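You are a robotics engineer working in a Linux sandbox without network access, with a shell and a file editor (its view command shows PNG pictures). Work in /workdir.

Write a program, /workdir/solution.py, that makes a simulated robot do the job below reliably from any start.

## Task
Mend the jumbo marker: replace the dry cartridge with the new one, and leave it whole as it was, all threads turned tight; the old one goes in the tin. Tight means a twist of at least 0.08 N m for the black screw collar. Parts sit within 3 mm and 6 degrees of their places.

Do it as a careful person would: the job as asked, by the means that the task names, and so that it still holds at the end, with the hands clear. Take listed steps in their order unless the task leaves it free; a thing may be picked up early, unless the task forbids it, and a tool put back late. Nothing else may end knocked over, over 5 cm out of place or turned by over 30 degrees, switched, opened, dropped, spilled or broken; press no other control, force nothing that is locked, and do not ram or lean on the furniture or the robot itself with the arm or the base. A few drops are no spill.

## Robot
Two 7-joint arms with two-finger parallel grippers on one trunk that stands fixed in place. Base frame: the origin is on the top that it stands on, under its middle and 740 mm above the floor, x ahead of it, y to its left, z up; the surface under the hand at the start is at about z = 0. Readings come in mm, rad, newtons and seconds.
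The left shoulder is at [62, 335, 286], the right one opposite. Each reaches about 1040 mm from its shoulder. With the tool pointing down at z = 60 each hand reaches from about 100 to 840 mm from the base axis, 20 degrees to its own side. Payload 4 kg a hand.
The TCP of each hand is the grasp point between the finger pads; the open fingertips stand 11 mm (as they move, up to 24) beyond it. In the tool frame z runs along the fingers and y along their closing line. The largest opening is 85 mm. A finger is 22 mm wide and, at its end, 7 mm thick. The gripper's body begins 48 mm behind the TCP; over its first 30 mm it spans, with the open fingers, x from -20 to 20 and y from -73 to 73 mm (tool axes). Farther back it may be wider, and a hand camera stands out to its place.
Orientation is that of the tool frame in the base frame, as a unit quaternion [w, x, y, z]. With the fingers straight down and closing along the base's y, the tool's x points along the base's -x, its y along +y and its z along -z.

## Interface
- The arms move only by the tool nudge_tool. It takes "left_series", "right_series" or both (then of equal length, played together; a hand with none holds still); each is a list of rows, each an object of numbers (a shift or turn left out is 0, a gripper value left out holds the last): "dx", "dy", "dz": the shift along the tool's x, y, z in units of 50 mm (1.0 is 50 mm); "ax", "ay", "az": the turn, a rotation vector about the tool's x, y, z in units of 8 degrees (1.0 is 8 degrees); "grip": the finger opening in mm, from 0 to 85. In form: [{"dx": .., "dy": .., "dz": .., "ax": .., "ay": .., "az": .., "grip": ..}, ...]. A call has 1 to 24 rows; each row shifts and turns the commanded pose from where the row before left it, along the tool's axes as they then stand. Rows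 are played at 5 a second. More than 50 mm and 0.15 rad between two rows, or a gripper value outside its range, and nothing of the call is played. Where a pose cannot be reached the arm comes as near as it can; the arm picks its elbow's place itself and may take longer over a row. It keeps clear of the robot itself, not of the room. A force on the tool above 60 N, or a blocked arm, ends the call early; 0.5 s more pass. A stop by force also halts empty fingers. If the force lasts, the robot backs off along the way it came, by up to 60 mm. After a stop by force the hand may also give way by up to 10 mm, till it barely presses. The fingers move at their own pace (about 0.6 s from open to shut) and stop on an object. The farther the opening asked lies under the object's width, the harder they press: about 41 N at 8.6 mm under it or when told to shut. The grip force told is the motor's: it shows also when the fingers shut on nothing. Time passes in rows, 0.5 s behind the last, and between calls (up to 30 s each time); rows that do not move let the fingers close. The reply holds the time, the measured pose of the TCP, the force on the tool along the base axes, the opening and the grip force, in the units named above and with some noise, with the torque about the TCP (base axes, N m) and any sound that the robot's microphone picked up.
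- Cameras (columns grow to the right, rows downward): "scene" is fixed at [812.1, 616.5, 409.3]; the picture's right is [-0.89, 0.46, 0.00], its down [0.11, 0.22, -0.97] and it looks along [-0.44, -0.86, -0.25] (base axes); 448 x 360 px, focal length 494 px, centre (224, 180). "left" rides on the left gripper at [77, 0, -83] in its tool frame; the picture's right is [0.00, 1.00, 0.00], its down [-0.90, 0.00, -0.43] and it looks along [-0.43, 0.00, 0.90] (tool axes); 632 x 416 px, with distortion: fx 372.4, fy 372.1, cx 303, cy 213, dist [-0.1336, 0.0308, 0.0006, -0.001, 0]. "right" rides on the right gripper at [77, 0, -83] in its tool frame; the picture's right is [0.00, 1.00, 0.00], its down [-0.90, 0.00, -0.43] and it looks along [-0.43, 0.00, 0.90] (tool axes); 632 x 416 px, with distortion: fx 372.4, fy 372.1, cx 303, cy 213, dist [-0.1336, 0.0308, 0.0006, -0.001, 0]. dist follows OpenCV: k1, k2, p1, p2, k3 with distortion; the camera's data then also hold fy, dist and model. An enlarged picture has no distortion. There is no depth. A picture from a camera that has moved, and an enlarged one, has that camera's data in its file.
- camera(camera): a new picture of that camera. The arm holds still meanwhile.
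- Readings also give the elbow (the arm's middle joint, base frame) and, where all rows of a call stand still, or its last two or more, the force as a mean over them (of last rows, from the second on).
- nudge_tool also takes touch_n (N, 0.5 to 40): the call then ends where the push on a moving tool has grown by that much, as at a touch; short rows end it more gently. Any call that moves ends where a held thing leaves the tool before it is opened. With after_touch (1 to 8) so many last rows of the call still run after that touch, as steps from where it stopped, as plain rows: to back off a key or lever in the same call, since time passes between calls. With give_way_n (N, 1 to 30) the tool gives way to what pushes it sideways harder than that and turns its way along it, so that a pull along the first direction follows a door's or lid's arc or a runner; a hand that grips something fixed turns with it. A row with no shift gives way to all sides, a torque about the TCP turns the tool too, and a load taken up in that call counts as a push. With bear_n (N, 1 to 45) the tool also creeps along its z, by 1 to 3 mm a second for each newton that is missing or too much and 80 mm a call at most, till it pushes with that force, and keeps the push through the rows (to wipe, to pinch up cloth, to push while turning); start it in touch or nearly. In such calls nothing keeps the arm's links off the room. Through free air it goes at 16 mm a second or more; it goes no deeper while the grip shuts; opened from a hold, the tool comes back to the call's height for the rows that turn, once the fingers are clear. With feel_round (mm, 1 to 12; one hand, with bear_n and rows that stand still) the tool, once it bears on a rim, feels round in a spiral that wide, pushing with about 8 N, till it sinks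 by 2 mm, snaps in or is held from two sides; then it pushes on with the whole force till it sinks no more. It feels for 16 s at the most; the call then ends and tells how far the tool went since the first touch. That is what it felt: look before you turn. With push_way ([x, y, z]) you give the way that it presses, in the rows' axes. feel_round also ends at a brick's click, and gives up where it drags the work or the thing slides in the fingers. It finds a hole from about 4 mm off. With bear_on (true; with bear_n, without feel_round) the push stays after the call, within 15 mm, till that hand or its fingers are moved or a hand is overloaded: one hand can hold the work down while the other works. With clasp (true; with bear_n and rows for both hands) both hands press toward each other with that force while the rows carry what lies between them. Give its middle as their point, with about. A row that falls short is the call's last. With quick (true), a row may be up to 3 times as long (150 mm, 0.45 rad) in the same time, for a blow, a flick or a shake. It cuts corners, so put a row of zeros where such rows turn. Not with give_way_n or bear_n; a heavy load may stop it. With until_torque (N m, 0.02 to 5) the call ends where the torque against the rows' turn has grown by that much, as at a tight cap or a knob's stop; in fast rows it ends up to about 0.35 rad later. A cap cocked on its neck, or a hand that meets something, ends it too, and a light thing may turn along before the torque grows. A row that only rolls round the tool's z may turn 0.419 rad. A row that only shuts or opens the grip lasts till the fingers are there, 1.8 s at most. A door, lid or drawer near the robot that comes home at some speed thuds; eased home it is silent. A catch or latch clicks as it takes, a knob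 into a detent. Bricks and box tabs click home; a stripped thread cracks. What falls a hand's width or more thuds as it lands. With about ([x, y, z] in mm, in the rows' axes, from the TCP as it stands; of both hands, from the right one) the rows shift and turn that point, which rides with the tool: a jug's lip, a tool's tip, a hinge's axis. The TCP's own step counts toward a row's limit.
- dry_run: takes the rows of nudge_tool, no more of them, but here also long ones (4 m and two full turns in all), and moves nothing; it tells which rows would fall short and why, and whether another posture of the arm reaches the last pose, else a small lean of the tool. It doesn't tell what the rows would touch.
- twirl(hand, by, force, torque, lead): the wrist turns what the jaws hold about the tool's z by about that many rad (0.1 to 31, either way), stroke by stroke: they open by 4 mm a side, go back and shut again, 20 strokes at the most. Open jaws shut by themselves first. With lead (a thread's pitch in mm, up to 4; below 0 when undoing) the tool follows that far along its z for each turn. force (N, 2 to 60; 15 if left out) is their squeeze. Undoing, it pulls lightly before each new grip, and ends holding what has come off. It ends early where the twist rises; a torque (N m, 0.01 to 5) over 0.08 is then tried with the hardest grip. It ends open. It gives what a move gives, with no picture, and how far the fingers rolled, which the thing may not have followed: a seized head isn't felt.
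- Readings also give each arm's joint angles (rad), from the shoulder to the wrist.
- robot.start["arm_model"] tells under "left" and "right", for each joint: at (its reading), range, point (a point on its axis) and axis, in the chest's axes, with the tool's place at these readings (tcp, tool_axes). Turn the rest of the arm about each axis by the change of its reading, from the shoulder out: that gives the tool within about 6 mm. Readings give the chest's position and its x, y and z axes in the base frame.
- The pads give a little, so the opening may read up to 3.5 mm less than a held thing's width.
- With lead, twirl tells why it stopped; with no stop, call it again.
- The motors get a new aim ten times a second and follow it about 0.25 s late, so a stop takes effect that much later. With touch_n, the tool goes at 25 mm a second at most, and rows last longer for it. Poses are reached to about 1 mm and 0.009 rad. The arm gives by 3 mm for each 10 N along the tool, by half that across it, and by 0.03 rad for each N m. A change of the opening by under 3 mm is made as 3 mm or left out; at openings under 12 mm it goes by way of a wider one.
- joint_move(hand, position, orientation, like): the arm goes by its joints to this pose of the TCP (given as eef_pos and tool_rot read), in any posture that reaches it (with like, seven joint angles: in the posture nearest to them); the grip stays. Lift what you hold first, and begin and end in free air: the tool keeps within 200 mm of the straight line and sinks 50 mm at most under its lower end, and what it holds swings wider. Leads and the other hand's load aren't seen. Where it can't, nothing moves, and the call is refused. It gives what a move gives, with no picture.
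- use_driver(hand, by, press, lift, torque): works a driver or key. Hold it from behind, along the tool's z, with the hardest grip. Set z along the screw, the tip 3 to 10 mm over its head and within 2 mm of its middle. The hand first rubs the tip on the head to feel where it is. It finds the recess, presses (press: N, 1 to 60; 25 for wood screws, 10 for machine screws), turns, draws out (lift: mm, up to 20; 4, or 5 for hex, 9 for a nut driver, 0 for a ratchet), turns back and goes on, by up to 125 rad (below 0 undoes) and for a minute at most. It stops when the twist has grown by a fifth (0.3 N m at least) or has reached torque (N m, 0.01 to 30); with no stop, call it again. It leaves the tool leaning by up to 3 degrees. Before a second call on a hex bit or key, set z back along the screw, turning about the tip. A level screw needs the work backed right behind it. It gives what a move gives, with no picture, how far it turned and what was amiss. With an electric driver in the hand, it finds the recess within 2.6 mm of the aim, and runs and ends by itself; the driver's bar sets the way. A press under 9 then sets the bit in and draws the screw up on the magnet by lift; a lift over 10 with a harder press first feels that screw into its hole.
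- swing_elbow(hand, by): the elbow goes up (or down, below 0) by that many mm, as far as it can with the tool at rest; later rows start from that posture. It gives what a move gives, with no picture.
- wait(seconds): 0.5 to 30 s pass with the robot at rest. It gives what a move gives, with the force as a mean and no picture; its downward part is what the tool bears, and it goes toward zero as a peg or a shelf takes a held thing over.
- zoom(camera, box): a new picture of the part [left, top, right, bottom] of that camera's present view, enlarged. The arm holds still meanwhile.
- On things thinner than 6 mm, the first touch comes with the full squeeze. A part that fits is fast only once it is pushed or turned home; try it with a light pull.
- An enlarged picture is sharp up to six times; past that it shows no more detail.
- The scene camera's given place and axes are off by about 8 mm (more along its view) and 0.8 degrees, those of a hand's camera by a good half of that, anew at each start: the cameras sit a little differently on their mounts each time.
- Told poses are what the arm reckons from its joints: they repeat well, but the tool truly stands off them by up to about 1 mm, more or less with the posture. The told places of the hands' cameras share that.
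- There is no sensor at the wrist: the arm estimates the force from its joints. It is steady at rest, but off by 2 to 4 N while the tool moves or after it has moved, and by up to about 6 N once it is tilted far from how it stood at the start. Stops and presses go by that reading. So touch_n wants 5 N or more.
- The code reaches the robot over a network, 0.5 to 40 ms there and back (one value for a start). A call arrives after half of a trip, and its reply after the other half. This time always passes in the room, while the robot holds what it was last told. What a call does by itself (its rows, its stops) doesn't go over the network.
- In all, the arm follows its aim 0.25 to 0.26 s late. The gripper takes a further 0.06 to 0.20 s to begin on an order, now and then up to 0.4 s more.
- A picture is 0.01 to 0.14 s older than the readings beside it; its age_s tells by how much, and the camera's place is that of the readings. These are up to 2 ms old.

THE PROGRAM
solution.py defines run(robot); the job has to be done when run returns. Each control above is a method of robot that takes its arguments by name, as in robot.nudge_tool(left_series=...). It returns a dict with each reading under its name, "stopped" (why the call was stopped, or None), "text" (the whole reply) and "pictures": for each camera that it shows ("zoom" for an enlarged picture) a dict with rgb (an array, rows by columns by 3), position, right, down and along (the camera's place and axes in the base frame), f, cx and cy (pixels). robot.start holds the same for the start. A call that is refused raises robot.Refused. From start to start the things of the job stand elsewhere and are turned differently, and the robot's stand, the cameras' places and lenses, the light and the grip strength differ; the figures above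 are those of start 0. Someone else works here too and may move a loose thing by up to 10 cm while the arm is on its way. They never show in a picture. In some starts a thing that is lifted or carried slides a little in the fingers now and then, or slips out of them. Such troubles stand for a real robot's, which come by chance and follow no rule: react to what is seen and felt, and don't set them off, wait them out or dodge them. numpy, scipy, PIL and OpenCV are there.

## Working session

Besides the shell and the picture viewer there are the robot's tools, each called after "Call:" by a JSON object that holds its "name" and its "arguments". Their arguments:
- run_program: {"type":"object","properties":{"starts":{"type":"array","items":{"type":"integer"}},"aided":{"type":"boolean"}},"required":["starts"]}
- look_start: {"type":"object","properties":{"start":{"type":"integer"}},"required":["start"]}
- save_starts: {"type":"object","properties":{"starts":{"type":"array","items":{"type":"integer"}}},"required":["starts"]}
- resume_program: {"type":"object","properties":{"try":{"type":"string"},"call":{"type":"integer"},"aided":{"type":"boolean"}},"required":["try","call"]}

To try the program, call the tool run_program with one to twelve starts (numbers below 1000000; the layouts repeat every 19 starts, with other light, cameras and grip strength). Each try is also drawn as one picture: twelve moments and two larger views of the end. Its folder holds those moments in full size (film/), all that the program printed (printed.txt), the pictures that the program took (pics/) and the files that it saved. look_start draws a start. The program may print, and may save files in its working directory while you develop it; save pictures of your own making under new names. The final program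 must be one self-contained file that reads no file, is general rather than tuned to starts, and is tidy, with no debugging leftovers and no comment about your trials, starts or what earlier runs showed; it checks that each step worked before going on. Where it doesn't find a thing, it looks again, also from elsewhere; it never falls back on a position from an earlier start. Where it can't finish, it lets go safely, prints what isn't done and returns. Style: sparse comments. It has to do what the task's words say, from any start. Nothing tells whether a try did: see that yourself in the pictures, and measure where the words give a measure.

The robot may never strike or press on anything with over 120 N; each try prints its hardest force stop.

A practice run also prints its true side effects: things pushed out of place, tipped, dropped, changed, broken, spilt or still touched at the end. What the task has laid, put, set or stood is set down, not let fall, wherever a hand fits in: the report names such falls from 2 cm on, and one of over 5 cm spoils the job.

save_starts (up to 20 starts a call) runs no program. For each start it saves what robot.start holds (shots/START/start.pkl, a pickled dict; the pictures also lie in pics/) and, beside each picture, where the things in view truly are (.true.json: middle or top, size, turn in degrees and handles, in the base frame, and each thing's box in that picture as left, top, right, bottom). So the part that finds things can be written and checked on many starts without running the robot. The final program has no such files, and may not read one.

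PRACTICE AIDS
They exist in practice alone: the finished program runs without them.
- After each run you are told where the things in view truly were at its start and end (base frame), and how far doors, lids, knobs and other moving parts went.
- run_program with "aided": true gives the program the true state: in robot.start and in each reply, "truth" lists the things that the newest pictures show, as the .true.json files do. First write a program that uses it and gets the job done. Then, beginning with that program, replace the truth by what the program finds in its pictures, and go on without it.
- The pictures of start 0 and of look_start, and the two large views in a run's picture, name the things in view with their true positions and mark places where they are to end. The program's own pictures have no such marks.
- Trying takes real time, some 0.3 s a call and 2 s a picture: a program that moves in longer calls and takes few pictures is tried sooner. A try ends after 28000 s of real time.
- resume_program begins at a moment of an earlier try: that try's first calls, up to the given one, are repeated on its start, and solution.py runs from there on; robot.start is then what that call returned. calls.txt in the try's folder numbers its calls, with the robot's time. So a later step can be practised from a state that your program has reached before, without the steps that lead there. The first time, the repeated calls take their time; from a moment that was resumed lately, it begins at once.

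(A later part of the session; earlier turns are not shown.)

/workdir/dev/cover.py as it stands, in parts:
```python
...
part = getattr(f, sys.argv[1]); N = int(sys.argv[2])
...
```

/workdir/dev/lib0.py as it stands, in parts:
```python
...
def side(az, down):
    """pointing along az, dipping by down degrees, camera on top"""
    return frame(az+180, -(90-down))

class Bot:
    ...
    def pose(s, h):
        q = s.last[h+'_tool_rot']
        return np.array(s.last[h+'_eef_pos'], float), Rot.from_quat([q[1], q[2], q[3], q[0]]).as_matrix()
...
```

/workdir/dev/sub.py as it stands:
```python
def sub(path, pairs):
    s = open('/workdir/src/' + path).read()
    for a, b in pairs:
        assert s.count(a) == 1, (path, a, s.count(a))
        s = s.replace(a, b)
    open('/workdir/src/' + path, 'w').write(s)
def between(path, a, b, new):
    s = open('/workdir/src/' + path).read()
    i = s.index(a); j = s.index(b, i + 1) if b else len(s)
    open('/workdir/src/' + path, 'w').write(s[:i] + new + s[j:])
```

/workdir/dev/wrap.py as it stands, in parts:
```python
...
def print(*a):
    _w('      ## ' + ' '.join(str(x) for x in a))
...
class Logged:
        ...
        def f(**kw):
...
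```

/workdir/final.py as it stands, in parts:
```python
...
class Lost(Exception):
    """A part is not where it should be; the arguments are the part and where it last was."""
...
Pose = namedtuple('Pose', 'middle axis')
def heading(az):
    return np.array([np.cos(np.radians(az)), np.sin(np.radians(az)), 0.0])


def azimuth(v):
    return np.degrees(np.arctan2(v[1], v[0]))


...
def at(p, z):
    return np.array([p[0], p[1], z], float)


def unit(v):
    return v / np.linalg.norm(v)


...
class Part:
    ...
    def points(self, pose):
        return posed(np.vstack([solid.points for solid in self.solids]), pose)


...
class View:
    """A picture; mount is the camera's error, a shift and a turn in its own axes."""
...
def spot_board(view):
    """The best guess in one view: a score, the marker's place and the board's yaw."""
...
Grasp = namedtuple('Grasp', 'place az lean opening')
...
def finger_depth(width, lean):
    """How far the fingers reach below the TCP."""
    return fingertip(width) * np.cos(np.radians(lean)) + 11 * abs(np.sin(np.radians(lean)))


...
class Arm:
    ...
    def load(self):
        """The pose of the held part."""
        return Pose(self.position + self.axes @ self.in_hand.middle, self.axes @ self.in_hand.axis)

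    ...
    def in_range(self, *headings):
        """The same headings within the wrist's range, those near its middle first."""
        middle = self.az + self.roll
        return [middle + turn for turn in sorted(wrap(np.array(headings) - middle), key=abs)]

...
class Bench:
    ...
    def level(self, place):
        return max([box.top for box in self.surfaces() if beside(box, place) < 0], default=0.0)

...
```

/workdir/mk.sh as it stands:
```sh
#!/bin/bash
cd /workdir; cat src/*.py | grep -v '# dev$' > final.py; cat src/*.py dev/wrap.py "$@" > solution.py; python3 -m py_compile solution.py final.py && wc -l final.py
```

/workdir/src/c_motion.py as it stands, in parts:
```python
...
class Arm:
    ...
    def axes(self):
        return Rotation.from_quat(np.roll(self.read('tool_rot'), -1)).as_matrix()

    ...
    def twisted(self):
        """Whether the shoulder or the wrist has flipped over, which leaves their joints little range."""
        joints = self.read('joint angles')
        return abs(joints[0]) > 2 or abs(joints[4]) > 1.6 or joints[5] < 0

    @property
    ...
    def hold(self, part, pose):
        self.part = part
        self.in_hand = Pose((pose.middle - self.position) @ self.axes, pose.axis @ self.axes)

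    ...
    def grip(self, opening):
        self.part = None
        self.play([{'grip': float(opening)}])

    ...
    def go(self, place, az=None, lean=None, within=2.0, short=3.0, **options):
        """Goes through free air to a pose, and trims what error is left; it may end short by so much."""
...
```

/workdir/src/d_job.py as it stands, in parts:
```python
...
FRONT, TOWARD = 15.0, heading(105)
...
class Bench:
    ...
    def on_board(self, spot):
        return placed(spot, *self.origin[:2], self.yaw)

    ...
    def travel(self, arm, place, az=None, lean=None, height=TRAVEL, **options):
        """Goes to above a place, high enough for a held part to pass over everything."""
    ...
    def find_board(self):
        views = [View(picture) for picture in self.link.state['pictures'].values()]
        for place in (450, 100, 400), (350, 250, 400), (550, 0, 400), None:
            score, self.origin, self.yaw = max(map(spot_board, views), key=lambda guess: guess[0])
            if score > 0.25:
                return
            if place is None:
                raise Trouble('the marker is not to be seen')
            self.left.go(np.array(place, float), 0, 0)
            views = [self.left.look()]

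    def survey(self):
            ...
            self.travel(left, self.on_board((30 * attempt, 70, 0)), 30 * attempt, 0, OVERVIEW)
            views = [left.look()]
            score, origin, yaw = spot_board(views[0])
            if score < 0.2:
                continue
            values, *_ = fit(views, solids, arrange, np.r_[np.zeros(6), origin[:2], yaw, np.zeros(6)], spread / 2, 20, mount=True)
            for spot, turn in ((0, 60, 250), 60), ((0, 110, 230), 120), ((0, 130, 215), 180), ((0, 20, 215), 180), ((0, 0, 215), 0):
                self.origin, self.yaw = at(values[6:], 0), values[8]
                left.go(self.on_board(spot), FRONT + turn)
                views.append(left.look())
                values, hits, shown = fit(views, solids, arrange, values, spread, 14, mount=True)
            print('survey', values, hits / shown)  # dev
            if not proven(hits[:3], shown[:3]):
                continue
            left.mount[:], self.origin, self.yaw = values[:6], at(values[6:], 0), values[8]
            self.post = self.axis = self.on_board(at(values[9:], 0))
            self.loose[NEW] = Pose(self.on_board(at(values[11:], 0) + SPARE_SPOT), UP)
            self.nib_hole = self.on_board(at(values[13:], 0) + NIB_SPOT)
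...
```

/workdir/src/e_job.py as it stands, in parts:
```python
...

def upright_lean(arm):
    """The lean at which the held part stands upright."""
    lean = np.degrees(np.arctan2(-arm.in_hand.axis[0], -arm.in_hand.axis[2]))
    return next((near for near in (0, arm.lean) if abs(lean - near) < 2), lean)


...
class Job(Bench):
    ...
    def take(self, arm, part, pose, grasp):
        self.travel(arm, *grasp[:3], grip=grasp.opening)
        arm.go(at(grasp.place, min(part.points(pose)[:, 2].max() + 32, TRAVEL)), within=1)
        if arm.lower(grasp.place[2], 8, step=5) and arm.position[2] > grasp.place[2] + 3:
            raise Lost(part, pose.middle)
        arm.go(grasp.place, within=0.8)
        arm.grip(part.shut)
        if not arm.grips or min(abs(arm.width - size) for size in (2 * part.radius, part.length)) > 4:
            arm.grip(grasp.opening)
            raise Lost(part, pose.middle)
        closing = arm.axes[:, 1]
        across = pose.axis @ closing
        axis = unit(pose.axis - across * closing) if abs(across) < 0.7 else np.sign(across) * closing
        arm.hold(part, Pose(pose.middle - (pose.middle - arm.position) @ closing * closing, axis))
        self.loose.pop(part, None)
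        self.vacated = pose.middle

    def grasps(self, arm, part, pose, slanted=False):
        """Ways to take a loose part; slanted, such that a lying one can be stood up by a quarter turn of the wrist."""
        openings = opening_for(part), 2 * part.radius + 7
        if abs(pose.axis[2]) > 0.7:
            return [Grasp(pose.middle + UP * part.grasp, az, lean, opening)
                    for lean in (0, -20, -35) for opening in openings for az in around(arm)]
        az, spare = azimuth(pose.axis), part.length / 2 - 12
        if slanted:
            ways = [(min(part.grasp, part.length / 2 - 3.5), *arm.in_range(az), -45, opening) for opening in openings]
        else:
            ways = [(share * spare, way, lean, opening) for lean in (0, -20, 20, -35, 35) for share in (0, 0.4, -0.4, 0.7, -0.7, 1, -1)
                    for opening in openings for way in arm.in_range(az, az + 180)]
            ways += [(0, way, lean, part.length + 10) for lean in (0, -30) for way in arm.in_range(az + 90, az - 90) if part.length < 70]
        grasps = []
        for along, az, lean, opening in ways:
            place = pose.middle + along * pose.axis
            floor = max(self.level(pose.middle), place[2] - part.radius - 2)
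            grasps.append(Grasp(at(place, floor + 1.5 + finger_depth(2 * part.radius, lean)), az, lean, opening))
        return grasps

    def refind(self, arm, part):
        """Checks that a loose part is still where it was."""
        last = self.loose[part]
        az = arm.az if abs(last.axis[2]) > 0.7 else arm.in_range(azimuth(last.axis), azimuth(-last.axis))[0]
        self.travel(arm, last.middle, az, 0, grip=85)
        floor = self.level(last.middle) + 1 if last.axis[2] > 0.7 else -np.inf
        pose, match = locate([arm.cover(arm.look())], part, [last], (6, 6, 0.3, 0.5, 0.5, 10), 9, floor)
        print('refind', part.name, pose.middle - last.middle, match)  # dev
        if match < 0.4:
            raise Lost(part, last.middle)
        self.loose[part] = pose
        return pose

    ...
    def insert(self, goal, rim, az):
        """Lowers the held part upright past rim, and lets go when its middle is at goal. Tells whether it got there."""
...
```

```bash
cd /workdir && python3 - <<'E'
import sys; sys.path.insert(0,'dev')
from sub import *
between('e_job.py', "        az, spare = azimuth(pose.axis), part.length / 2 - 12\n", "    def refind(", '''        az, end = azimuth(pose.axis), part.length / 2 - 3.5
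        if slanted:
            ways = [(min(part.grasp, end), *arm.in_range(az), -45, opening) for opening in openings]
        else:
            ways = [(share * end, way, lean, opening) for lean in (0, -20, 20, -35, 35) for share in (0, 0.3, -0.3, 0.6, -0.6, 0.9, -0.9)
                    for opening in openings for way in arm.in_range(az, az + 180)]
            # Next to the block or the stand, the jaws may have to close along its side.
            ways += [(along, way, lean, breadth(part, pose, heading(way + 90)) + 10) for along in (0, 4, -4, 8, -8) for lean in (0, -30)
                     for way in arm.in_range(az + 90, az - 90) + arm.in_range(*self.yaw + np.arange(0, 360, 90))]
        floor = max(self.level(pose.middle), pose.middle[2] - part.radius - 2)
        return [Grasp(at(pose.middle + along * heading(az), floor + 1.5 + finger_depth(2 * part.radius, lean)), az, lean, opening)
                for along, az, lean, opening in ways if opening < 85]

''')
sub('e_job.py', [
("def upright_lean(arm):", '''def breadth(part, pose, way):
    return np.ptp(part.points(pose) @ way)


def upright_lean(arm):'''),
])
E
./mk.sh; for p in NIB CAP; do (timeout 550 python3 dev/cover.py $p 100 v > /tmp/c_$p.txt &) ; done; sleep 60; cat /tmp/c_NIB.txt /tmp/c_CAP.txt
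```

```text
1262 final.py
CAP grasps 200 room>1: 0.96 room>2: 0.93
[[  -3.2    4.4  148.     0.   -53.1   24.8  -95. ]
 [  -3.4    2.1  148.     0.   -53.     2.8   87.7]
 [  -3.3    0.7  148.     0.   -55.4    5.5 -106.9]
 [  -4.     0.7  160.     0.   -52.1   -8.4   85.5]]
```

```bash
sleep 30; cat /tmp/c_NIB.txt
```

```text
NIB grasps 200 room>1: 0.86 room>2: 0.83
[[  -0.2   11.5   86.     0.   -53.1   24.8  -95. ]
 [  -1.     8.9  106.     0.   -53.7  -11.3  -68.6]
 [  -2.1   11.6  106.     0.   -53.     2.8   87.7]
 [  -0.     2.9  183.     0.   -42.4  -41.4  163.5]
 [   0.2   11.4  107.     0.   -55.4    5.5 -106.9]
 [   0.9    7.5  186.     0.   -10.8  -49.3 -173.9]
 [  -0.8   10.3   51.     0.   -52.1   -8.4   85.5]
 [  -0.6    2.6  183.     0.    38.9  -34.2   56.8]
 [  -2.7    9.7  106.     0.   -53.   -10.2  104.2]
 [  -0.3    5.3  185.     0.    12.6   48.1   12.4]
 [  -2.8    3.9  184.     0.   -45.6  -26.    86.1]
 [   0.6    8.2   82.     0.   -53.8  -25.8 -112.4]]
```

```bash
cd /workdir && python3 - <<'E'
import sys; sys.path.insert(0,'dev')
from sub import *
sub('e_job.py', [
("for along in (0, 4, -4, 8, -8) for lean in (0, -30)\n", "for along in (0, 4, -4, 8, -8) for lean in leans\n"),
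("for lean in (0, -20, 20, -35, 35) for share", "for lean in leans for share"),
("        az, end = azimuth(pose.axis), part.length / 2 - 3.5\n", "        az, end, leans = azimuth(pose.axis), part.length / 2 - 3.5, (0, -18, 18, -35, 35)\n"),
])
E
./mk.sh; for p in NIB CAP; do (timeout 550 python3 dev/cover.py $p 100 v > /tmp/c_$p.txt &) ; done; sleep 110; cat /tmp/c_NIB.txt /tmp/c_CAP.txt
```

```text
1262 final.py
NIB grasps 290 room>1: 0.99 room>2: 0.97
[[  1.    0.6 277.    0.  -44.7   5.7 -71.9]]
CAP grasps 290 room>1: 1.00 room>2: 1.00
[]
```

```bash
cd /workdir && python3 - <<'E'
import sys; sys.path.insert(0,'dev')
from sub import *
between('e_job.py', "        if not arm.grips or min(abs(arm.width - size)", "        arm.hold(part, Pose(pose.middle - (pose.middle - arm.position)", '''        closing = arm.axes[:, 1]
        if not arm.grips or not 2 * part.radius - 4 < arm.width < breadth(part, pose, closing) + 4:
            arm.grip(grasp.opening)
            raise Lost(part, pose.middle)
        across = pose.axis @ closing
        axis = unit(pose.axis - across * closing) if arm.width < 2 * part.radius + 3 else np.sign(across) * closing
''')
sub('c_motion.py', [
("or joints[5] < 0\n", "or joints[5] < 0 or self.unrolled < 0\n"),
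('''"""Whether the shoulder or the wrist has flipped over, which leaves their joints little range."""''', '''"""Whether the left shoulder or wrist has flipped over, which leaves their joints little range."""'''),
])
sub('d_job.py', [
("            self.left.go(np.array(place, float), 0, 0)\n", "            self.travel(self.left, place, 0, 0, 400)\n"),
("for place in (450, 100, 400), (350, 250, 400), (550, 0, 400), None:", "for place in (450, 100), (350, 250), (550, 0), None:"),
("                left.go(self.on_board(spot), FRONT + turn)\n", "                self.travel(left, self.on_board(spot), FRONT + turn, height=spot[2])\n"),
])
E
./mk.sh; grep -n "def take" -A18 src/e_job.py
```

```text
1262 final.py
54:    def take(self, arm, part, pose, grasp):
55-        self.travel(arm, *grasp[:3], grip=grasp.opening)
56-        arm.go(at(grasp.place, min(part.points(pose)[:, 2].max() + 32, TRAVEL)), within=1)
57-        if arm.lower(grasp.place[2], 8, step=5) and arm.position[2] > grasp.place[2] + 3:
58-            raise Lost(part, pose.middle)
59-        arm.go(grasp.place, within=0.8)
60-        arm.grip(part.shut)
61-        closing = arm.axes[:, 1]
62-        if not arm.grips or not 2 * part.radius - 4 < arm.width < breadth(part, pose, closing) + 4:
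63-            arm.grip(grasp.opening)
64-            raise Lost(part, pose.middle)
65-        across = pose.axis @ closing
66-        axis = unit(pose.axis - across * closing) if arm.width < 2 * part.radius + 3 else np.sign(across) * closing
67-        arm.hold(part, Pose(pose.middle - (pose.middle - arm.position) @ closing * closing, axis))
68-        self.loose.pop(part, None)
69-        self.vacated = pose.middle
70-
71-    def grasps(self, arm, part, pose, slanted=False):
72-        """Ways to take a loose part; slanted, such that a lying one can be stood up by a quarter turn of the wrist."""
```

Call:
{"name": "save_starts", "arguments": {"starts": [200,201,202,203,204,205,206,207,208,209,210,211,212,213,214,215,216,217,218,219]}}

```text
shots/200: start.pkl, pics/000_scene.true.json, pics/000_right.true.json, pics/000_left.true.json
shots/201: start.pkl, pics/000_scene.true.json, pics/000_right.true.json, pics/000_left.true.json
shots/202: start.pkl, pics/000_scene.true.json, pics/000_right.true.json, pics/000_left.true.json
shots/203: start.pkl, pics/000_scene.true.json, pics/000_right.true.json, pics/000_left.true.json
shots/204: start.pkl, pics/000_scene.true.json, pics/000_right.true.json, pics/000_left.true.json
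shots/205: start.pkl, pics/000_scene.true.json, pics/000_right.true.json, pics/000_left.true.json
shots/206: start.pkl, pics/000_scene.true.json, pics/000_right.true.json, pics/000_left.true.json
shots/207: start.pkl, pics/000_scene.true.json, pics/000_right.true.json, pics/000_left.true.json
shots/208: start.pkl, pics/000_scene.true.json, pics/000_right.true.json, pics/000_left.true.json
shots/209: start.pkl, pics/000_scene.true.json, pics/000_right.true.json, pics/000_left.true.json
shots/210: start.pkl, pics/000_scene.true.json, pics/000_right.true.json, pics/000_left.true.json
shots/211: start.pkl, pics/000_scene.true.json, pics/000_right.true.json, pics/000_left.true.json
shots/212: start.pkl, pics/000_scene.true.json, pics/000_right.true.json, pics/000_left.true.json
shots/213: start.pkl, pics/000_scene.true.json, pics/000_right.true.json, pics/000_left.true.json
shots/214: start.pkl, pics/000_scene.true.json, pics/000_right.true.json, pics/000_left.true.json
shots/215: start.pkl, pics/000_scene.true.json, pics/000_right.true.json, pics/000_left.true.json
shots/216: start.pkl, pics/000_scene.true.json, pics/000_right.true.json, pics/000_left.true.json
shots/217: start.pkl, pics/000_scene.true.json, pics/000_right.true.json, pics/000_left.true.json
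shots/218: start.pkl, pics/000_scene.true.json, pics/000_right.true.json, pics/000_left.true.json
shots/219: start.pkl, pics/000_scene.true.json, pics/000_right.true.json, pics/000_left.true.json
```

Call:
{"name": "save_starts", "arguments": {"starts": [220,221,222,223,224,225,226,227,228,229,230,231,232,233,234,235,236,237,238,239]}}

```text
shots/220: start.pkl, pics/000_scene.true.json, pics/000_right.true.json, pics/000_left.true.json
shots/221: start.pkl, pics/000_scene.true.json, pics/000_right.true.json, pics/000_left.true.json
shots/222: start.pkl, pics/000_scene.true.json, pics/000_right.true.json, pics/000_left.true.json
shots/223: start.pkl, pics/000_scene.true.json, pics/000_right.true.json, pics/000_left.true.json
shots/224: start.pkl, pics/000_scene.true.json, pics/000_right.true.json, pics/000_left.true.json
shots/225: start.pkl, pics/000_scene.true.json, pics/000_right.true.json, pics/000_left.true.json
shots/226: start.pkl, pics/000_scene.true.json, pics/000_right.true.json, pics/000_left.true.json
shots/227: start.pkl, pics/000_scene.true.json, pics/000_right.true.json, pics/000_left.true.json
shots/228: start.pkl, pics/000_scene.true.json, pics/000_right.true.json, pics/000_left.true.json
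shots/229: start.pkl, pics/000_scene.true.json, pics/000_right.true.json, pics/000_left.true.json
shots/230: start.pkl, pics/000_scene.true.json, pics/000_right.true.json, pics/000_left.true.json
shots/231: start.pkl, pics/000_scene.true.json, pics/000_right.true.json, pics/000_left.true.json
shots/232: start.pkl, pics/000_scene.true.json, pics/000_right.true.json, pics/000_left.true.json
shots/233: start.pkl, pics/000_scene.true.json, pics/000_right.true.json, pics/000_left.true.json
shots/234: start.pkl, pics/000_scene.true.json, pics/000_right.true.json, pics/000_left.true.json
shots/235: start.pkl, pics/000_scene.true.json, pics/000_right.true.json, pics/000_left.true.json
shots/236: start.pkl, pics/000_scene.true.json, pics/000_right.true.json, pics/000_left.true.json
shots/237: start.pkl, pics/000_scene.true.json, pics/000_right.true.json, pics/000_left.true.json
shots/238: start.pkl, pics/000_scene.true.json, pics/000_right.true.json, pics/000_left.true.json
shots/239: start.pkl, pics/000_scene.true.json, pics/000_right.true.json, pics/000_left.true.json
```

Call:
{"name": "save_starts", "arguments": {"starts": [240,241,242,243,244,245,246,247,248,249,250,251,252,253,254,255,256,257,258,259]}}

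```text
shots/240: start.pkl, pics/000_scene.true.json, pics/000_right.true.json, pics/000_left.true.json
shots/241: start.pkl, pics/000_scene.true.json, pics/000_right.true.json, pics/000_left.true.json
shots/242: start.pkl, pics/000_scene.true.json, pics/000_right.true.json, pics/000_left.true.json
shots/243: start.pkl, pics/000_scene.true.json, pics/000_right.true.json, pics/000_left.true.json
shots/244: start.pkl, pics/000_scene.true.json, pics/000_right.true.json, pics/000_left.true.json
shots/245: start.pkl, pics/000_scene.true.json, pics/000_right.true.json, pics/000_left.true.json
shots/246: start.pkl, pics/000_scene.true.json, pics/000_right.true.json, pics/000_left.true.json
shots/247: start.pkl, pics/000_scene.true.json, pics/000_right.true.json, pics/000_left.true.json
shots/248: start.pkl, pics/000_scene.true.json, pics/000_right.true.json, pics/000_left.true.json
shots/249: start.pkl, pics/000_scene.true.json, pics/000_right.true.json, pics/000_left.true.json
shots/250: start.pkl, pics/000_scene.true.json, pics/000_right.true.json, pics/000_left.true.json
shots/251: start.pkl, pics/000_scene.true.json, pics/000_right.true.json, pics/000_left.true.json
shots/252: start.pkl, pics/000_scene.true.json, pics/000_right.true.json, pics/000_left.true.json
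shots/253: start.pkl, pics/000_scene.true.json, pics/000_right.true.json, pics/000_left.true.json
shots/254: start.pkl, pics/000_scene.true.json, pics/000_right.true.json, pics/000_left.true.json
shots/255: start.pkl, pics/000_scene.true.json, pics/000_right.true.json, pics/000_left.true.json
shots/256: start.pkl, pics/000_scene.true.json, pics/000_right.true.json, pics/000_left.true.json
shots/257: start.pkl, pics/000_scene.true.json, pics/000_right.true.json, pics/000_left.true.json
shots/258: start.pkl, pics/000_scene.true.json, pics/000_right.true.json, pics/000_left.true.json
shots/259: start.pkl, pics/000_scene.true.json, pics/000_right.true.json, pics/000_left.true.json
```

```bash
cd /workdir && cat > dev/starts.py <<'E'
import sys, importlib.util, numpy as np, pickle, json, glob
spec = importlib.util.spec_from_file_location('f', '/workdir/final.py'); f = importlib.util.module_from_spec(spec); spec.loader.exec_module(f)
np.set_printoptions(precision=1, suppress=True, linewidth=200)
for n in range(int(sys.argv[1]), int(sys.argv[2])):
    s = pickle.load(open(f'shots/{n}/start.pkl', 'rb'))
    T = {}
    for g in glob.glob(f'shots/{n}/pics/*.true.json'):
        t = json.load(open(g)); t = t if isinstance(t, list) else t.get('things', t)
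        for x in t:
            if 'centre' in x: T[x['name']] = x
    score, o, yaw = max((f.spot_board(f.View(p)) for p in s['pictures'].values()), key=lambda g: g[0])
    c = np.array(T['jumbo marker cap']['centre'][:2]) if 'jumbo marker cap' in T else np.zeros(2)
    L, R = np.array(s['left_joint angles']), np.array(s['right_joint angles'])
    odd = abs(L[0]) > 1 or L[6] < 2 or abs(R[0]) > 1 or R[6] < 2
    print(n, n % 19, '%.2f' % score, c, o[:2] - c, yaw, *((L, R, np.array(s['left_eef_pos']), np.array(s['right_eef_pos'])) if odd else ()))
E
python3 dev/starts.py 200 260
```

```text
200 10 0.76 [430.   0.] [-10. -15.] 0.0
201 11 0.68 [430.  50.] [-10. -10.] -2.0
202 12 0.78 [430. -50.] [-10.  -5.] 0.0
203 13 0.78 [430.   0.] [ -5. -25.] 2.0
204 14 0.78 [430.   0.] [-5.  0.] 0.0
205 15 0.78 [430.   0.] [-15. -10.] 0.0
206 16 0.66 [430.   0.] [20. 35.] -4.0
207 17 0.74 [375.  49.] [50.  1.] -42.0 [ 0.2  0.  -0.3  1.6  0.   1.5  2.6] [ 1.8 -0.4  1.3  1.6  0.4  1.6  2.6] [335.3 170.3 384.2] [ 373.4 -335.4  383.8]
208 18 0.68 [430. -50.] [-5.  5.] 0.0
209 0 0.68 [430.   0.] [-10.   5.] 0.0
210 1 0.68 [430.   0.] [-15. -10.] -6.0
211 2 0.78 [480.   0.] [ -5. -15.] 0.0
212 3 0.69 [430.   0.] [-15. -10.] -10.0
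213 4 0.78 [430.   0.] [10.  0.] 6.0
214 5 0.78 [430.  50.] [-20. -15.] -2.0
215 6 0.78 [430.  50.] [  0. -20.] 2.0
216 7 0.76 [480.   0.] [-20. -15.] -2.0
217 8 0.78 [430.   0.] [ -5. -15.] 0.0
218 9 0.78 [430.   0.] [5. 5.] 4.0
219 10 0.78 [430.   0.] [-25. -20.] 0.0
220 11 0.78 [430.  50.] [ -5. -15.] 0.0
221 12 0.77 [430. -50.] [-5.  0.] 0.0
222 13 0.64 [430.   0.] [-10.   0.] -4.0
223 14 0.61 [430.   0.] [-10.   5.] -4.0
224 15 0.66 [430.   0.] [0. 0.] -6.0
225 16 0.78 [430.   0.] [ 0. -5.] 2.0
226 17 0.68 [375.  49.] [10. -4.] -44.0
227 18 0.68 [430. -50.] [ 5. -5.] 4.0
228 0 0.82 [430.   0.] [ -5. -10.] 0.0
229 1 0.62 [430.   0.] [ 5. 10.] -2.0
230 2 0.71 [480.   0.] [  0. -10.] 4.0
231 3 0.78 [430.   0.] [-10. -10.] 0.0
232 4 0.78 [430.   0.] [5. 5.] 2.0
233 5 0.79 [430.  50.] [-10. -20.] 0.0
234 6 0.83 [430.  50.] [  0. -15.] 2.0
235 7 0.73 [480.   0.] [-10.  -5.] -6.0
236 8 0.78 [430.   0.] [-15. -10.] 0.0
237 9 0.78 [430.   0.] [-5.  5.] 2.0
238 10 0.68 [430.   0.] [0. 0.] 2.0
239 11 0.78 [430.  50.] [-10. -15.] 0.0
240 12 0.68 [430. -50.] [-15.   5.] -2.0
241 13 0.78 [430.   0.] [ 0. -5.] 4.0
242 14 0.78 [430.   0.] [-10. -10.] 0.0
243 15 0.68 [430.   0.] [-10. -15.] -2.0
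244 16 0.78 [430.   0.] [5. 0.] 0.0
245 17 0.68 [375.  49.] [60. -4.] -38.0 [-0.4  0.1 -0.7  1.6  0.1  1.5  2.8] [ 1.7 -0.4  1.3  1.7  0.4  1.6  2.7] [389.  245.1 372.6] [ 373.5 -335.4  372.5]
246 18 0.78 [430. -50.] [ 0. -5.] 0.0
247 0 0.79 [430.   0.] [ 0. -5.] 0.0
248 1 0.78 [430.   0.] [0. 0.] 0.0
249 2 0.77 [480.   0.] [-5. -5.] 0.0
250 3 0.68 [430.   0.] [5. 5.] 2.0
251 4 0.74 [430.   0.] [-15. -10.] -2.0
252 5 0.78 [430.  50.] [-5. -5.] 0.0
253 6 0.66 [430.  50.] [-5. -5.] 0.0
254 7 0.68 [480.   0.] [0. 0.] 0.0
255 8 0.73 [430.   0.] [10. -5.] 6.0
256 9 0.76 [430.   0.] [0. 5.] 2.0
257 10 0.68 [430.   0.] [ 5. -5.] 2.0
258 11 0.89 [430.  50.] [-20. -25.] 0.0
259 12 0.75 [430. -50.] [  0. -10.] 4.0
```

Call:
{"name": "run_program", "arguments": {"starts": [100,106,207,245,112,113,114,115,116,117,118,119]}}

```text
start 100: the program ran to its end; ended at 682 s after 496 calls; force stops 0; side effects: none; picture: runs/039_start100/film.png
truly, at the start (base frame, mm): cartridge middle [424.0, 220.0, 69.0], turned 90.0 degrees; black screw collar middle [430.0, 50.0, 122.0], turned 90.0 degrees; jumbo marker cap middle [430.0, 50.0, 150.0], turned 90.0 degrees; tin top [460.0, -160.0, 13.0], turned 90.0 degrees; jumbo marker barrel middle [430.0, 50.0, 63.0], turned 90.0 degrees; jumbo marker leaflet middle [183.0, 52.0, 133.0], turned 92.0 degrees; tin middle [460.0, -160.0, 23.0], turned 90.0 degrees; refill work board middle [460.0, 50.0, 22.0], turned 90.0 degrees
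truly, at the end (base frame, mm): felt nib middle [429.0, 49.0, 138.0], turned -56.0 degrees; black screw collar middle [429.0, 49.0, 122.0], turned -163.0 degrees; jumbo marker cap middle [429.0, 49.0, 150.0], turned 90.0 degrees; dry cartridge middle [456.0, -160.0, 23.0], turned 22.0 degrees; tin top [459.0, -160.0, 13.0], turned 90.0 degrees; jumbo marker barrel middle [429.0, 49.0, 63.0], turned 90.0 degrees; tin middle [459.0, -160.0, 23.0], turned 90.0 degrees; refill work board middle [459.0, 50.0, 22.0], turned 90.0 degrees; jumbo marker leaflet middle [183.0, 52.0, 133.0], turned 92.0 degrees

start 106: the program ran to its end; ended at 514 s after 380 calls; force stops 0; side effects: none; picture: runs/039_start106/film.png
truly, at the start (base frame, mm): cartridge middle [424.0, 220.0, 69.0], turned 90.0 degrees; black screw collar middle [430.0, 50.0, 122.0], turned 90.0 degrees; jumbo marker cap middle [430.0, 50.0, 150.0], turned 90.0 degrees; tin top [460.0, -160.0, 13.0], turned 90.0 degrees; jumbo marker leaflet middle [179.0, -51.0, 133.0], turned 94.0 degrees; jumbo marker barrel middle [430.0, 50.0, 63.0], turned 90.0 degrees; tin middle [460.0, -160.0, 23.0], turned 90.0 degrees; refill work board middle [460.0, 50.0, 22.0], turned 90.0 degrees
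truly, at the end (base frame, mm): black screw collar middle [431.0, 50.0, 122.0], turned -153.0 degrees; jumbo marker cap middle [431.0, 50.0, 150.0], turned 90.0 degrees; dry cartridge middle [459.0, -160.0, 23.0], turned 22.0 degrees; tin top [460.0, -160.0, 13.0], turned 90.0 degrees; jumbo marker barrel middle [431.0, 50.0, 63.0], turned 87.0 degrees; tin middle [460.0, -160.0, 23.0], turned 90.0 degrees; refill work board middle [460.0, 50.0, 22.0], turned 90.0 degrees; jumbo marker leaflet middle [179.0, -51.0, 133.0], turned 94.0 degrees

start 207: the program ran to its end; ended at 541 s after 409 calls; force stops 0; side effects: none; picture: runs/039_start207/film.png
truly, at the start (base frame, mm): cartridge middle [491.0, 174.0, 69.0], turned 45.0 degrees; black screw collar middle [375.0, 49.0, 122.0], turned 45.0 degrees; jumbo marker cap middle [375.0, 49.0, 150.0], turned 45.0 degrees; tin top [247.0, -120.0, 13.0], turned 45.0 degrees; jumbo marker leaflet middle [274.0, 296.0, 133.0], turned 43.0 degrees; jumbo marker barrel middle [375.0, 49.0, 63.0], turned 45.0 degrees; refill work board middle [396.0, 28.0, 22.0], turned 45.0 degrees; tin middle [247.0, -120.0, 23.0], turned 45.0 degrees
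truly, at the end (base frame, mm): black screw collar middle [376.0, 49.0, 122.0], turned 148.0 degrees; jumbo marker cap middle [376.0, 49.0, 150.0], turned 45.0 degrees; dry cartridge middle [246.0, -119.0, 23.0], turned -26.0 degrees; tin top [248.0, -120.0, 13.0], turned 45.0 degrees; jumbo marker barrel middle [376.0, 49.0, 63.0], turned 30.0 degrees; refill work board middle [397.0, 28.0, 22.0], turned 45.0 degrees; tin middle [248.0, -120.0, 23.0], turned 45.0 degrees; jumbo marker leaflet middle [274.0, 296.0, 133.0], turned 43.0 degrees

start 245: the program ran to its end; ended at 528 s after 386 calls; force stops 0; side effects: none; picture: runs/039_start245/film.png
truly, at the start (base frame, mm): cartridge middle [491.0, 174.0, 69.0], turned 45.0 degrees; black screw collar middle [375.0, 49.0, 122.0], turned 45.0 degrees; jumbo marker cap middle [375.0, 49.0, 150.0], turned 45.0 degrees; tin top [247.0, -120.0, 13.0], turned 45.0 degrees; jumbo marker leaflet middle [273.0, 300.0, 133.0], turned 42.0 degrees; jumbo marker barrel middle [375.0, 49.0, 63.0], turned 45.0 degrees; refill work board middle [396.0, 28.0, 22.0], turned 45.0 degrees; tin middle [247.0, -120.0, 23.0], turned 45.0 degrees
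truly, at the end (base frame, mm): black screw collar middle [375.0, 49.0, 122.0], turned 139.0 degrees; jumbo marker cap middle [375.0, 49.0, 150.0], turned 45.0 degrees; dry cartridge middle [244.0, -118.0, 23.0], turned -26.0 degrees; tin top [248.0, -120.0, 13.0], turned 45.0 degrees; jumbo marker barrel middle [375.0, 49.0, 63.0], turned 33.0 degrees; refill work board middle [396.0, 28.0, 22.0], turned 45.0 degrees; tin middle [248.0, -120.0, 23.0], turned 45.0 degrees; jumbo marker leaflet middle [273.0, 300.0, 133.0], turned 42.0 degrees

start 112: the program ran to its end; ended at 519 s after 379 calls; force stops 0; side effects: none; picture: runs/039_start112/film.png
truly, at the start (base frame, mm): cartridge middle [491.0, 174.0, 69.0], turned 45.0 degrees; black screw collar middle [375.0, 49.0, 122.0], turned 45.0 degrees; jumbo marker cap middle [375.0, 49.0, 150.0], turned 45.0 degrees; tin top [247.0, -120.0, 13.0], turned 45.0 degrees; jumbo marker leaflet middle [274.0, 297.0, 133.0], turned 43.0 degrees; jumbo marker barrel middle [375.0, 49.0, 63.0], turned 45.0 degrees; refill work board middle [396.0, 28.0, 22.0], turned 45.0 degrees
truly, at the end (base frame, mm): black screw collar middle [374.0, 49.0, 122.0], turned 136.0 degrees; jumbo marker cap middle [374.0, 49.0, 150.0], turned 45.0 degrees; dry cartridge middle [245.0, -117.0, 23.0], turned -26.0 degrees; tin top [247.0, -120.0, 13.0], turned 45.0 degrees; jumbo marker barrel middle [374.0, 49.0, 63.0], turned 30.0 degrees; refill work board middle [395.0, 29.0, 22.0], turned 45.0 degrees; tin middle [247.0, -120.0, 23.0], turned 45.0 degrees; jumbo marker leaflet middle [274.0, 297.0, 133.0], turned 43.0 degrees

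start 113: the program ran to its end; ended at 508 s after 385 calls; force stops 0; side effects: none; picture: runs/039_start113/film.png
truly, at the start (base frame, mm): cartridge middle [424.0, 120.0, 69.0], turned 90.0 degrees; black screw collar middle [430.0, -50.0, 122.0], turned 90.0 degrees; jumbo marker cap middle [430.0, -50.0, 150.0], turned 90.0 degrees; tin top [460.0, -260.0, 13.0], turned 90.0 degrees; jumbo marker barrel middle [430.0, -50.0, 63.0], turned 90.0 degrees; tin middle [460.0, -260.0, 23.0], turned 90.0 degrees; jumbo marker leaflet middle [180.0, 2.0, 133.0], turned 92.0 degrees; refill work board middle [460.0, -50.0, 22.0], turned 90.0 degrees
truly, at the end (base frame, mm): black screw collar middle [430.0, -50.0, 122.0], turned -152.0 degrees; jumbo marker cap middle [430.0, -50.0, 150.0], turned 90.0 degrees; dry cartridge middle [458.0, -259.0, 23.0], turned 18.0 degrees; tin top [460.0, -260.0, 13.0], turned 90.0 degrees; jumbo marker barrel middle [430.0, -50.0, 63.0], turned 88.0 degrees; tin middle [460.0, -260.0, 23.0], turned 90.0 degrees; refill work board middle [460.0, -50.0, 22.0], turned 90.0 degrees; jumbo marker leaflet middle [180.0, 2.0, 133.0], turned 92.0 degrees

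start 114: the program ran to its end; ended at 495 s after 382 calls; force stops 0; side effects: none; picture: runs/039_start114/film.png
truly, at the start (base frame, mm): cartridge middle [424.0, 170.0, 69.0], turned 90.0 degrees; black screw collar middle [430.0, 0.0, 122.0], turned 90.0 degrees; jumbo marker cap middle [430.0, 0.0, 150.0], turned 90.0 degrees; tin top [460.0, -210.0, 13.0], turned 90.0 degrees; jumbo marker leaflet middle [184.0, -44.0, 133.0], turned 92.0 degrees; jumbo marker barrel middle [430.0, 0.0, 63.0], turned 90.0 degrees; tin middle [460.0, -210.0, 23.0], turned 90.0 degrees; refill work board middle [460.0, 0.0, 22.0], turned 90.0 degrees
truly, at the end (base frame, mm): black screw collar middle [430.0, -1.0, 122.0], turned -156.0 degrees; jumbo marker cap middle [430.0, -1.0, 150.0], turned 90.0 degrees; dry cartridge middle [459.0, -210.0, 23.0], turned 22.0 degrees; tin top [460.0, -210.0, 13.0], turned 90.0 degrees; jumbo marker barrel middle [430.0, -1.0, 63.0], turned 85.0 degrees; tin middle [460.0, -210.0, 23.0], turned 90.0 degrees; refill work board middle [460.0, 0.0, 22.0], turned 90.0 degrees; jumbo marker leaflet middle [184.0, -44.0, 133.0], turned 92.0 degrees

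start 115: the program ran to its end; ended at 507 s after 378 calls; force stops 0; side effects: none; picture: runs/039_start115/film.png
truly, at the start (base frame, mm): cartridge middle [424.0, 170.0, 69.0], turned 90.0 degrees; black screw collar middle [430.0, 0.0, 122.0], turned 90.0 degrees; jumbo marker cap middle [430.0, 0.0, 150.0], turned 90.0 degrees; tin top [460.0, -210.0, 13.0], turned 90.0 degrees; jumbo marker barrel middle [430.0, 0.0, 63.0], turned 90.0 degrees; jumbo marker leaflet middle [184.0, 8.0, 133.0], turned 92.0 degrees; tin middle [460.0, -210.0, 23.0], turned 90.0 degrees; refill work board middle [460.0, 0.0, 22.0], turned 90.0 degrees
truly, at the end (base frame, mm): black screw collar middle [430.0, -1.0, 122.0], turned -151.0 degrees; jumbo marker cap middle [430.0, -1.0, 150.0], turned 90.0 degrees; dry cartridge middle [460.0, -208.0, 23.0], turned 22.0 degrees; tin top [460.0, -211.0, 13.0], turned 90.0 degrees; jumbo marker barrel middle [430.0, -1.0, 63.0], turned 90.0 degrees; tin middle [460.0, -211.0, 23.0], turned 90.0 degrees; refill work board middle [460.0, -1.0, 22.0], turned 90.0 degrees; jumbo marker leaflet middle [184.0, 8.0, 133.0], turned 92.0 degrees

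start 116: the program ran to its end; ended at 514 s after 376 calls; force stops 0; side effects: none; picture: runs/039_start116/film.png
truly, at the start (base frame, mm): cartridge middle [474.0, 170.0, 69.0], turned 90.0 degrees; black screw collar middle [480.0, 0.0, 122.0], turned 90.0 degrees; jumbo marker cap middle [480.0, 0.0, 150.0], turned 90.0 degrees; tin top [510.0, -210.0, 13.0], turned 90.0 degrees; jumbo marker barrel middle [480.0, 0.0, 63.0], turned 90.0 degrees; jumbo marker leaflet middle [231.0, -30.0, 133.0], turned 88.0 degrees; refill work board middle [510.0, 0.0, 22.0], turned 90.0 degrees; tin middle [510.0, -210.0, 23.0], turned 90.0 degrees
truly, at the end (base frame, mm): black screw collar middle [479.0, -1.0, 122.0], turned -149.0 degrees; jumbo marker cap middle [479.0, -1.0, 150.0], turned 90.0 degrees; dry cartridge middle [506.0, -215.0, 23.0], turned 22.0 degrees; tin top [510.0, -210.0, 13.0], turned 90.0 degrees; jumbo marker barrel middle [479.0, -1.0, 63.0], turned 90.0 degrees; tin middle [510.0, -210.0, 23.0], turned 90.0 degrees; refill work board middle [510.0, 0.0, 22.0], turned 90.0 degrees; jumbo marker leaflet middle [231.0, -30.0, 133.0], turned 88.0 degrees

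start 117: the program ran to its end; ended at 493 s after 377 calls; force stops 0; side effects: none; picture: runs/039_start117/film.png
truly, at the start (base frame, mm): cartridge middle [424.0, 170.0, 69.0], turned 90.0 degrees; black screw collar middle [430.0, 0.0, 122.0], turned 90.0 degrees; jumbo marker cap middle [430.0, 0.0, 150.0], turned 90.0 degrees; tin top [460.0, -210.0, 13.0], turned 90.0 degrees; tin middle [460.0, -210.0, 23.0], turned 90.0 degrees; jumbo marker barrel middle [430.0, 0.0, 63.0], turned 90.0 degrees; jumbo marker leaflet middle [178.0, -26.0, 133.0], turned 93.0 degrees; refill work board middle [460.0, 0.0, 22.0], turned 90.0 degrees
truly, at the end (base frame, mm): black screw collar middle [431.0, -1.0, 122.0], turned -153.0 degrees; jumbo marker cap middle [431.0, -1.0, 150.0], turned 90.0 degrees; dry cartridge middle [459.0, -209.0, 23.0], turned 22.0 degrees; tin top [460.0, -210.0, 13.0], turned 90.0 degrees; jumbo marker barrel middle [431.0, -1.0, 63.0], turned 88.0 degrees; tin middle [460.0, -210.0, 23.0], turned 90.0 degrees; refill work board middle [460.0, 0.0, 22.0], turned 90.0 degrees; jumbo marker leaflet middle [178.0, -26.0, 133.0], turned 93.0 degrees

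start 118: the program ran to its end; ended at 499 s after 386 calls; force stops 0; side effects: none; picture: runs/039_start118/film.png
truly, at the start (base frame, mm): cartridge middle [424.0, 170.0, 69.0], turned 90.0 degrees; black screw collar middle [430.0, 0.0, 122.0], turned 90.0 degrees; jumbo marker cap middle [430.0, 0.0, 150.0], turned 90.0 degrees; tin top [460.0, -210.0, 13.0], turned 90.0 degrees; jumbo marker barrel middle [430.0, 0.0, 63.0], turned 90.0 degrees; jumbo marker leaflet middle [175.0, -43.0, 133.0], turned 87.0 degrees; tin middle [460.0, -210.0, 23.0], turned 90.0 degrees; refill work board middle [460.0, 0.0, 22.0], turned 90.0 degrees
truly, at the end (base frame, mm): black screw collar middle [430.0, 0.0, 122.0], turned -151.0 degrees; jumbo marker cap middle [430.0, 0.0, 150.0], turned 91.0 degrees; dry cartridge middle [460.0, -211.0, 23.0], turned 22.0 degrees; tin top [460.0, -210.0, 13.0], turned 90.0 degrees; jumbo marker barrel middle [430.0, 0.0, 63.0], turned 87.0 degrees; tin middle [460.0, -210.0, 23.0], turned 90.0 degrees; refill work board middle [460.0, 0.0, 22.0], turned 90.0 degrees; jumbo marker leaflet middle [175.0, -43.0, 133.0], turned 87.0 degrees

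start 119: the program ran to its end; ended at 491 s after 372 calls; force stops 0; side effects: none; picture: runs/039_start119/film.png
truly, at the start (base frame, mm): cartridge middle [424.0, 220.0, 69.0], turned 90.0 degrees; black screw collar middle [430.0, 50.0, 122.0], turned 90.0 degrees; jumbo marker cap middle [430.0, 50.0, 150.0], turned 90.0 degrees; tin top [460.0, -160.0, 13.0], turned 90.0 degrees; jumbo marker barrel middle [430.0, 50.0, 63.0], turned 90.0 degrees; jumbo marker leaflet middle [183.0, 52.0, 133.0], turned 92.0 degrees; tin middle [460.0, -160.0, 23.0], turned 90.0 degrees; refill work board middle [460.0, 50.0, 22.0], turned 90.0 degrees
truly, at the end (base frame, mm): black screw collar middle [429.0, 49.0, 122.0], turned -151.0 degrees; jumbo marker cap middle [429.0, 49.0, 150.0], turned 90.0 degrees; dry cartridge middle [460.0, -161.0, 23.0], turned 22.0 degrees; tin top [460.0, -161.0, 13.0], turned 90.0 degrees; jumbo marker barrel middle [429.0, 49.0, 63.0], turned 88.0 degrees; tin middle [460.0, -161.0, 23.0], turned 90.0 degrees; refill work board middle [460.0, 49.0, 22.0], turned 90.0 degrees; jumbo marker leaflet middle [183.0, 52.0, 133.0], turned 92.0 degrees
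```

```bash
cd /workdir && for d in runs/039_*; do echo == $d; grep -h '## lost\|Stopped\|Traceback' $d/log.txt | cut -c1-150; grep -h ' twi ' $d/log.txt | sed 's/J\[[^]]*\]//' | cut -c1-330; grep -h 'heard' $d/log.txt | grep -o 'heard: [a-z ,]*' | sort | uniq -c | tr '\n' ';'; echo; done
```

```text
== runs/039_start100
      ## lost nib [468.3 197.1 210.2]
      ## lost nib [562.87 268.59  15.12]
445 twi l t610 [428.6,49.4,127.0] az-258.3 ln0.3 F[0.8,1.5,-0.2] Tz0.03 w48.8 g0 oz81.3   >> fingers rolled: 7.994 | strokes: 4
446 twi l t625 [428.4,50.0,126.9] az-256.8 ln0.0 F[1.3,0.1,0.4] Tz0.09 w48.8 g0 oz81.3   >> fingers rolled: 0.733 | strokes: 2 | stopped: the twist at the wrist rose to the torque asked for
447 twi l t637 [428.7,49.8,127.1] az-264.5 ln0.0 F[-0.4,-0.9,-1.0] Tz0.13 w49.2 g0 oz81.3   >> fingers rolled: 0.035 | strokes: 2 | stopped: the twist at the wrist rose to the torque asked for
      1 heard: pop;      1 heard: snap ;      1 heard: thud ;
== runs/039_start106
327 twi l t457 [430.8,49.6,125.8] az42.6 ln-0.1 F[0.9,0.3,-0.5] Tz0.01 w48.4 g0 oz81.4   >> fingers rolled: 3.665 | strokes: 3 | stopped: the twist at the wrist rose to the torque asked for
328 twi l t469 [431.0,49.6,125.9] az40.4 ln-0.3 F[0.1,0.6,-0.4] Tz-0.08 w48.4 g0 oz81.4   >> fingers rolled: 0.017 | strokes: 2 | stopped: the twist at the wrist rose to the torque asked for
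      1 heard: pop;      1 heard: snap ;
== runs/039_start112
330 twi l t458 [372.8,48.2,127.1] az39.8 ln-0.3 F[0.3,-0.5,0.3] Tz0.26 w48.6 g0 oz81.2   >> fingers rolled: 3.386 | strokes: 3 | stopped: the twist at the wrist rose to the torque asked for
331 twi l t470 [373.2,48.5,127.0] az31.8 ln-0.3 F[-0.7,-1.3,0.9] Tz0.23 w47.9 g0 oz81.2   >> fingers rolled: 0.035 | strokes: 2 | stopped: the twist at the wrist rose to the torque asked for
      1 heard: pop;      1 heard: snap ;
== runs/039_start113
334 twi l t451 [431.2,-51.4,126.4] az46.9 ln-0.1 F[-0.6,-0.1,-2.3] Tz-0.22 w48.4 g0 oz81.4   >> fingers rolled: 3.456 | strokes: 3 | stopped: the twist at the wrist rose to the torque asked for
335 twi l t463 [431.8,-51.1,126.6] az41.6 ln-0.2 F[-0.4,0.2,-1.7] Tz-0.29 w48.4 g0 oz81.4   >> fingers rolled: 0.035 | strokes: 2 | stopped: the twist at the wrist rose to the torque asked for
      1 heard: pop;      1 heard: snap ;
== runs/039_start114
330 twi l t439 [430.0,-1.8,126.6] az41.2 ln-0.2 F[1.1,0.1,1.7] Tz0.1 w48.2 g0 oz81.5   >> fingers rolled: 3.683 | strokes: 3 | stopped: the twist at the wrist rose to the torque asked for
331 twi l t451 [430.2,-1.9,126.6] az37.8 ln-0.5 F[0.4,-0.1,0.9] Tz-0.01 w48.2 g0 oz81.5   >> fingers rolled: 0.0 | strokes: 2 | stopped: the twist at the wrist rose to the torque asked for
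      1 heard: pop;      1 heard: snap ;
== runs/039_start115
328 twi l t439 [430.1,-2.1,126.5] az-258.7 ln-0.5 F[-0.2,-0.9,1.5] Tz-0.01 w48.8 g0 oz80.7   >> fingers rolled: 7.994 | strokes: 4
329 twi l t453 [430.2,-1.6,126.1] az-241.6 ln0.0 F[-0.1,-0.1,1.0] Tz0.02 w48.8 g0 oz80.7   >> fingers rolled: 0.541 | strokes: 2 | stopped: the twist at the wrist rose to the torque asked for
330 twi l t465 [430.3,-1.4,126.1] az-247.5 ln0.1 F[-0.6,-0.7,1.6] Tz-0.05 w49.6 g0 oz80.7   >> fingers rolled: 0.035 | strokes: 2 | stopped: the twist at the wrist rose to the torque asked for
      1 heard: pop;      1 heard: snap ;
== runs/039_start116
326 twi l t445 [479.9,-1.4,126.2] az-258.8 ln0.4 F[0.4,1.4,-0.4] Tz-0.04 w48.9 g0 oz81.6   >> fingers rolled: 7.994 | strokes: 4
327 twi l t458 [479.9,-1.5,126.3] az-240.8 ln0.2 F[-1.2,1.1,0.8] Tz-0.07 w48.9 g0 oz81.6   >> fingers rolled: 0.541 | strokes: 2 | stopped: the twist at the wrist rose to the torque asked for
328 twi l t470 [479.9,-1.6,126.7] az-248.7 ln0.2 F[-0.7,-0.4,-0.1] Tz0.05 w49.6 g0 oz81.6   >> fingers rolled: 0.017 | strokes: 2 | stopped: the twist at the wrist rose to the torque asked for
      1 heard: pop;      1 heard: snap ;
== runs/039_start117
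328 twi l t440 [431.7,-0.5,126.2] az41.5 ln-0.0 F[0.2,-1.4,-1.1] Tz-0.04 w48.4 g0 oz80.8   >> fingers rolled: 3.665 | strokes: 3 | stopped: the twist at the wrist rose to the torque asked for
329 twi l t452 [432.1,-0.2,126.4] az39.3 ln-0.1 F[0.0,-1.1,-0.8] Tz0.09 w48.4 g0 oz80.8   >> fingers rolled: 0.035 | strokes: 2 | stopped: the twist at the wrist rose to the torque asked for
      1 heard: pop;      1 heard: snap ;
== runs/039_start118
334 twi l t441 [429.8,-2.3,126.7] az41.7 ln0.1 F[-1.0,-1.5,0.4] Tz-0.25 w48.4 g0 oz80.6   >> fingers rolled: 3.683 | strokes: 3 | stopped: the twist at the wrist rose to the torque asked for
335 twi l t452 [429.8,-2.3,126.9] az40.6 ln-0.1 F[-1.0,-0.9,0.6] Tz-0.13 w48.4 g0 oz80.6   >> fingers rolled: 0.017 | strokes: 2 | stopped: the twist at the wrist rose to the torque asked for
      1 heard: pop;      1 heard: snap ;
== runs/039_start119
322 twi l t435 [428.7,47.9,126.9] az43.3 ln-0.4 F[0.1,1.9,-0.6] Tz-0.13 w48.3 g0 oz81.1   >> fingers rolled: 3.683 | strokes: 3 | stopped: the twist at the wrist rose to the torque asked for
323 twi l t446 [428.9,48.1,127.0] az42.7 ln-0.6 F[0.7,1.4,-0.7] Tz-0.16 w48.3 g0 oz81.1   >> fingers rolled: 0.017 | strokes: 2 | stopped: the twist at the wrist rose to the torque asked for
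      1 heard: pop;      1 heard: snap ;
== runs/039_start207
360 twi l t483 [376.9,49.0,127.3] az39.2 ln-0.3 F[1.9,-0.2,0.8] Tz0.06 w48.3 g0 oz80.9   >> fingers rolled: 3.403 | strokes: 3 | stopped: the twist at the wrist rose to the torque asked for
361 twi l t494 [377.4,49.3,127.3] az36.0 ln-0.2 F[1.2,0.3,0.7] Tz-0.06 w48.3 g0 oz80.9   >> fingers rolled: 0.035 | strokes: 2 | stopped: the twist at the wrist rose to the torque asked for
      1 heard: pop;      1 heard: snap ;
== runs/039_start245
337 twi l t466 [375.4,49.1,126.7] az45.8 ln0.3 F[-0.5,-1.2,-0.2] Tz-0.03 w48.1 g0 oz81.3   >> fingers rolled: 3.386 | strokes: 3 | stopped: the twist at the wrist rose to the torque asked for
338 twi l t478 [375.7,49.4,126.8] az37.3 ln0.4 F[0.0,-1.6,1.6] Tz-0.11 w48.1 g0 oz81.3   >> fingers rolled: 0.035 | strokes: 2 | stopped: the twist at the wrist rose to the torque asked for
      1 heard: pop;      1 heard: snap ;
```

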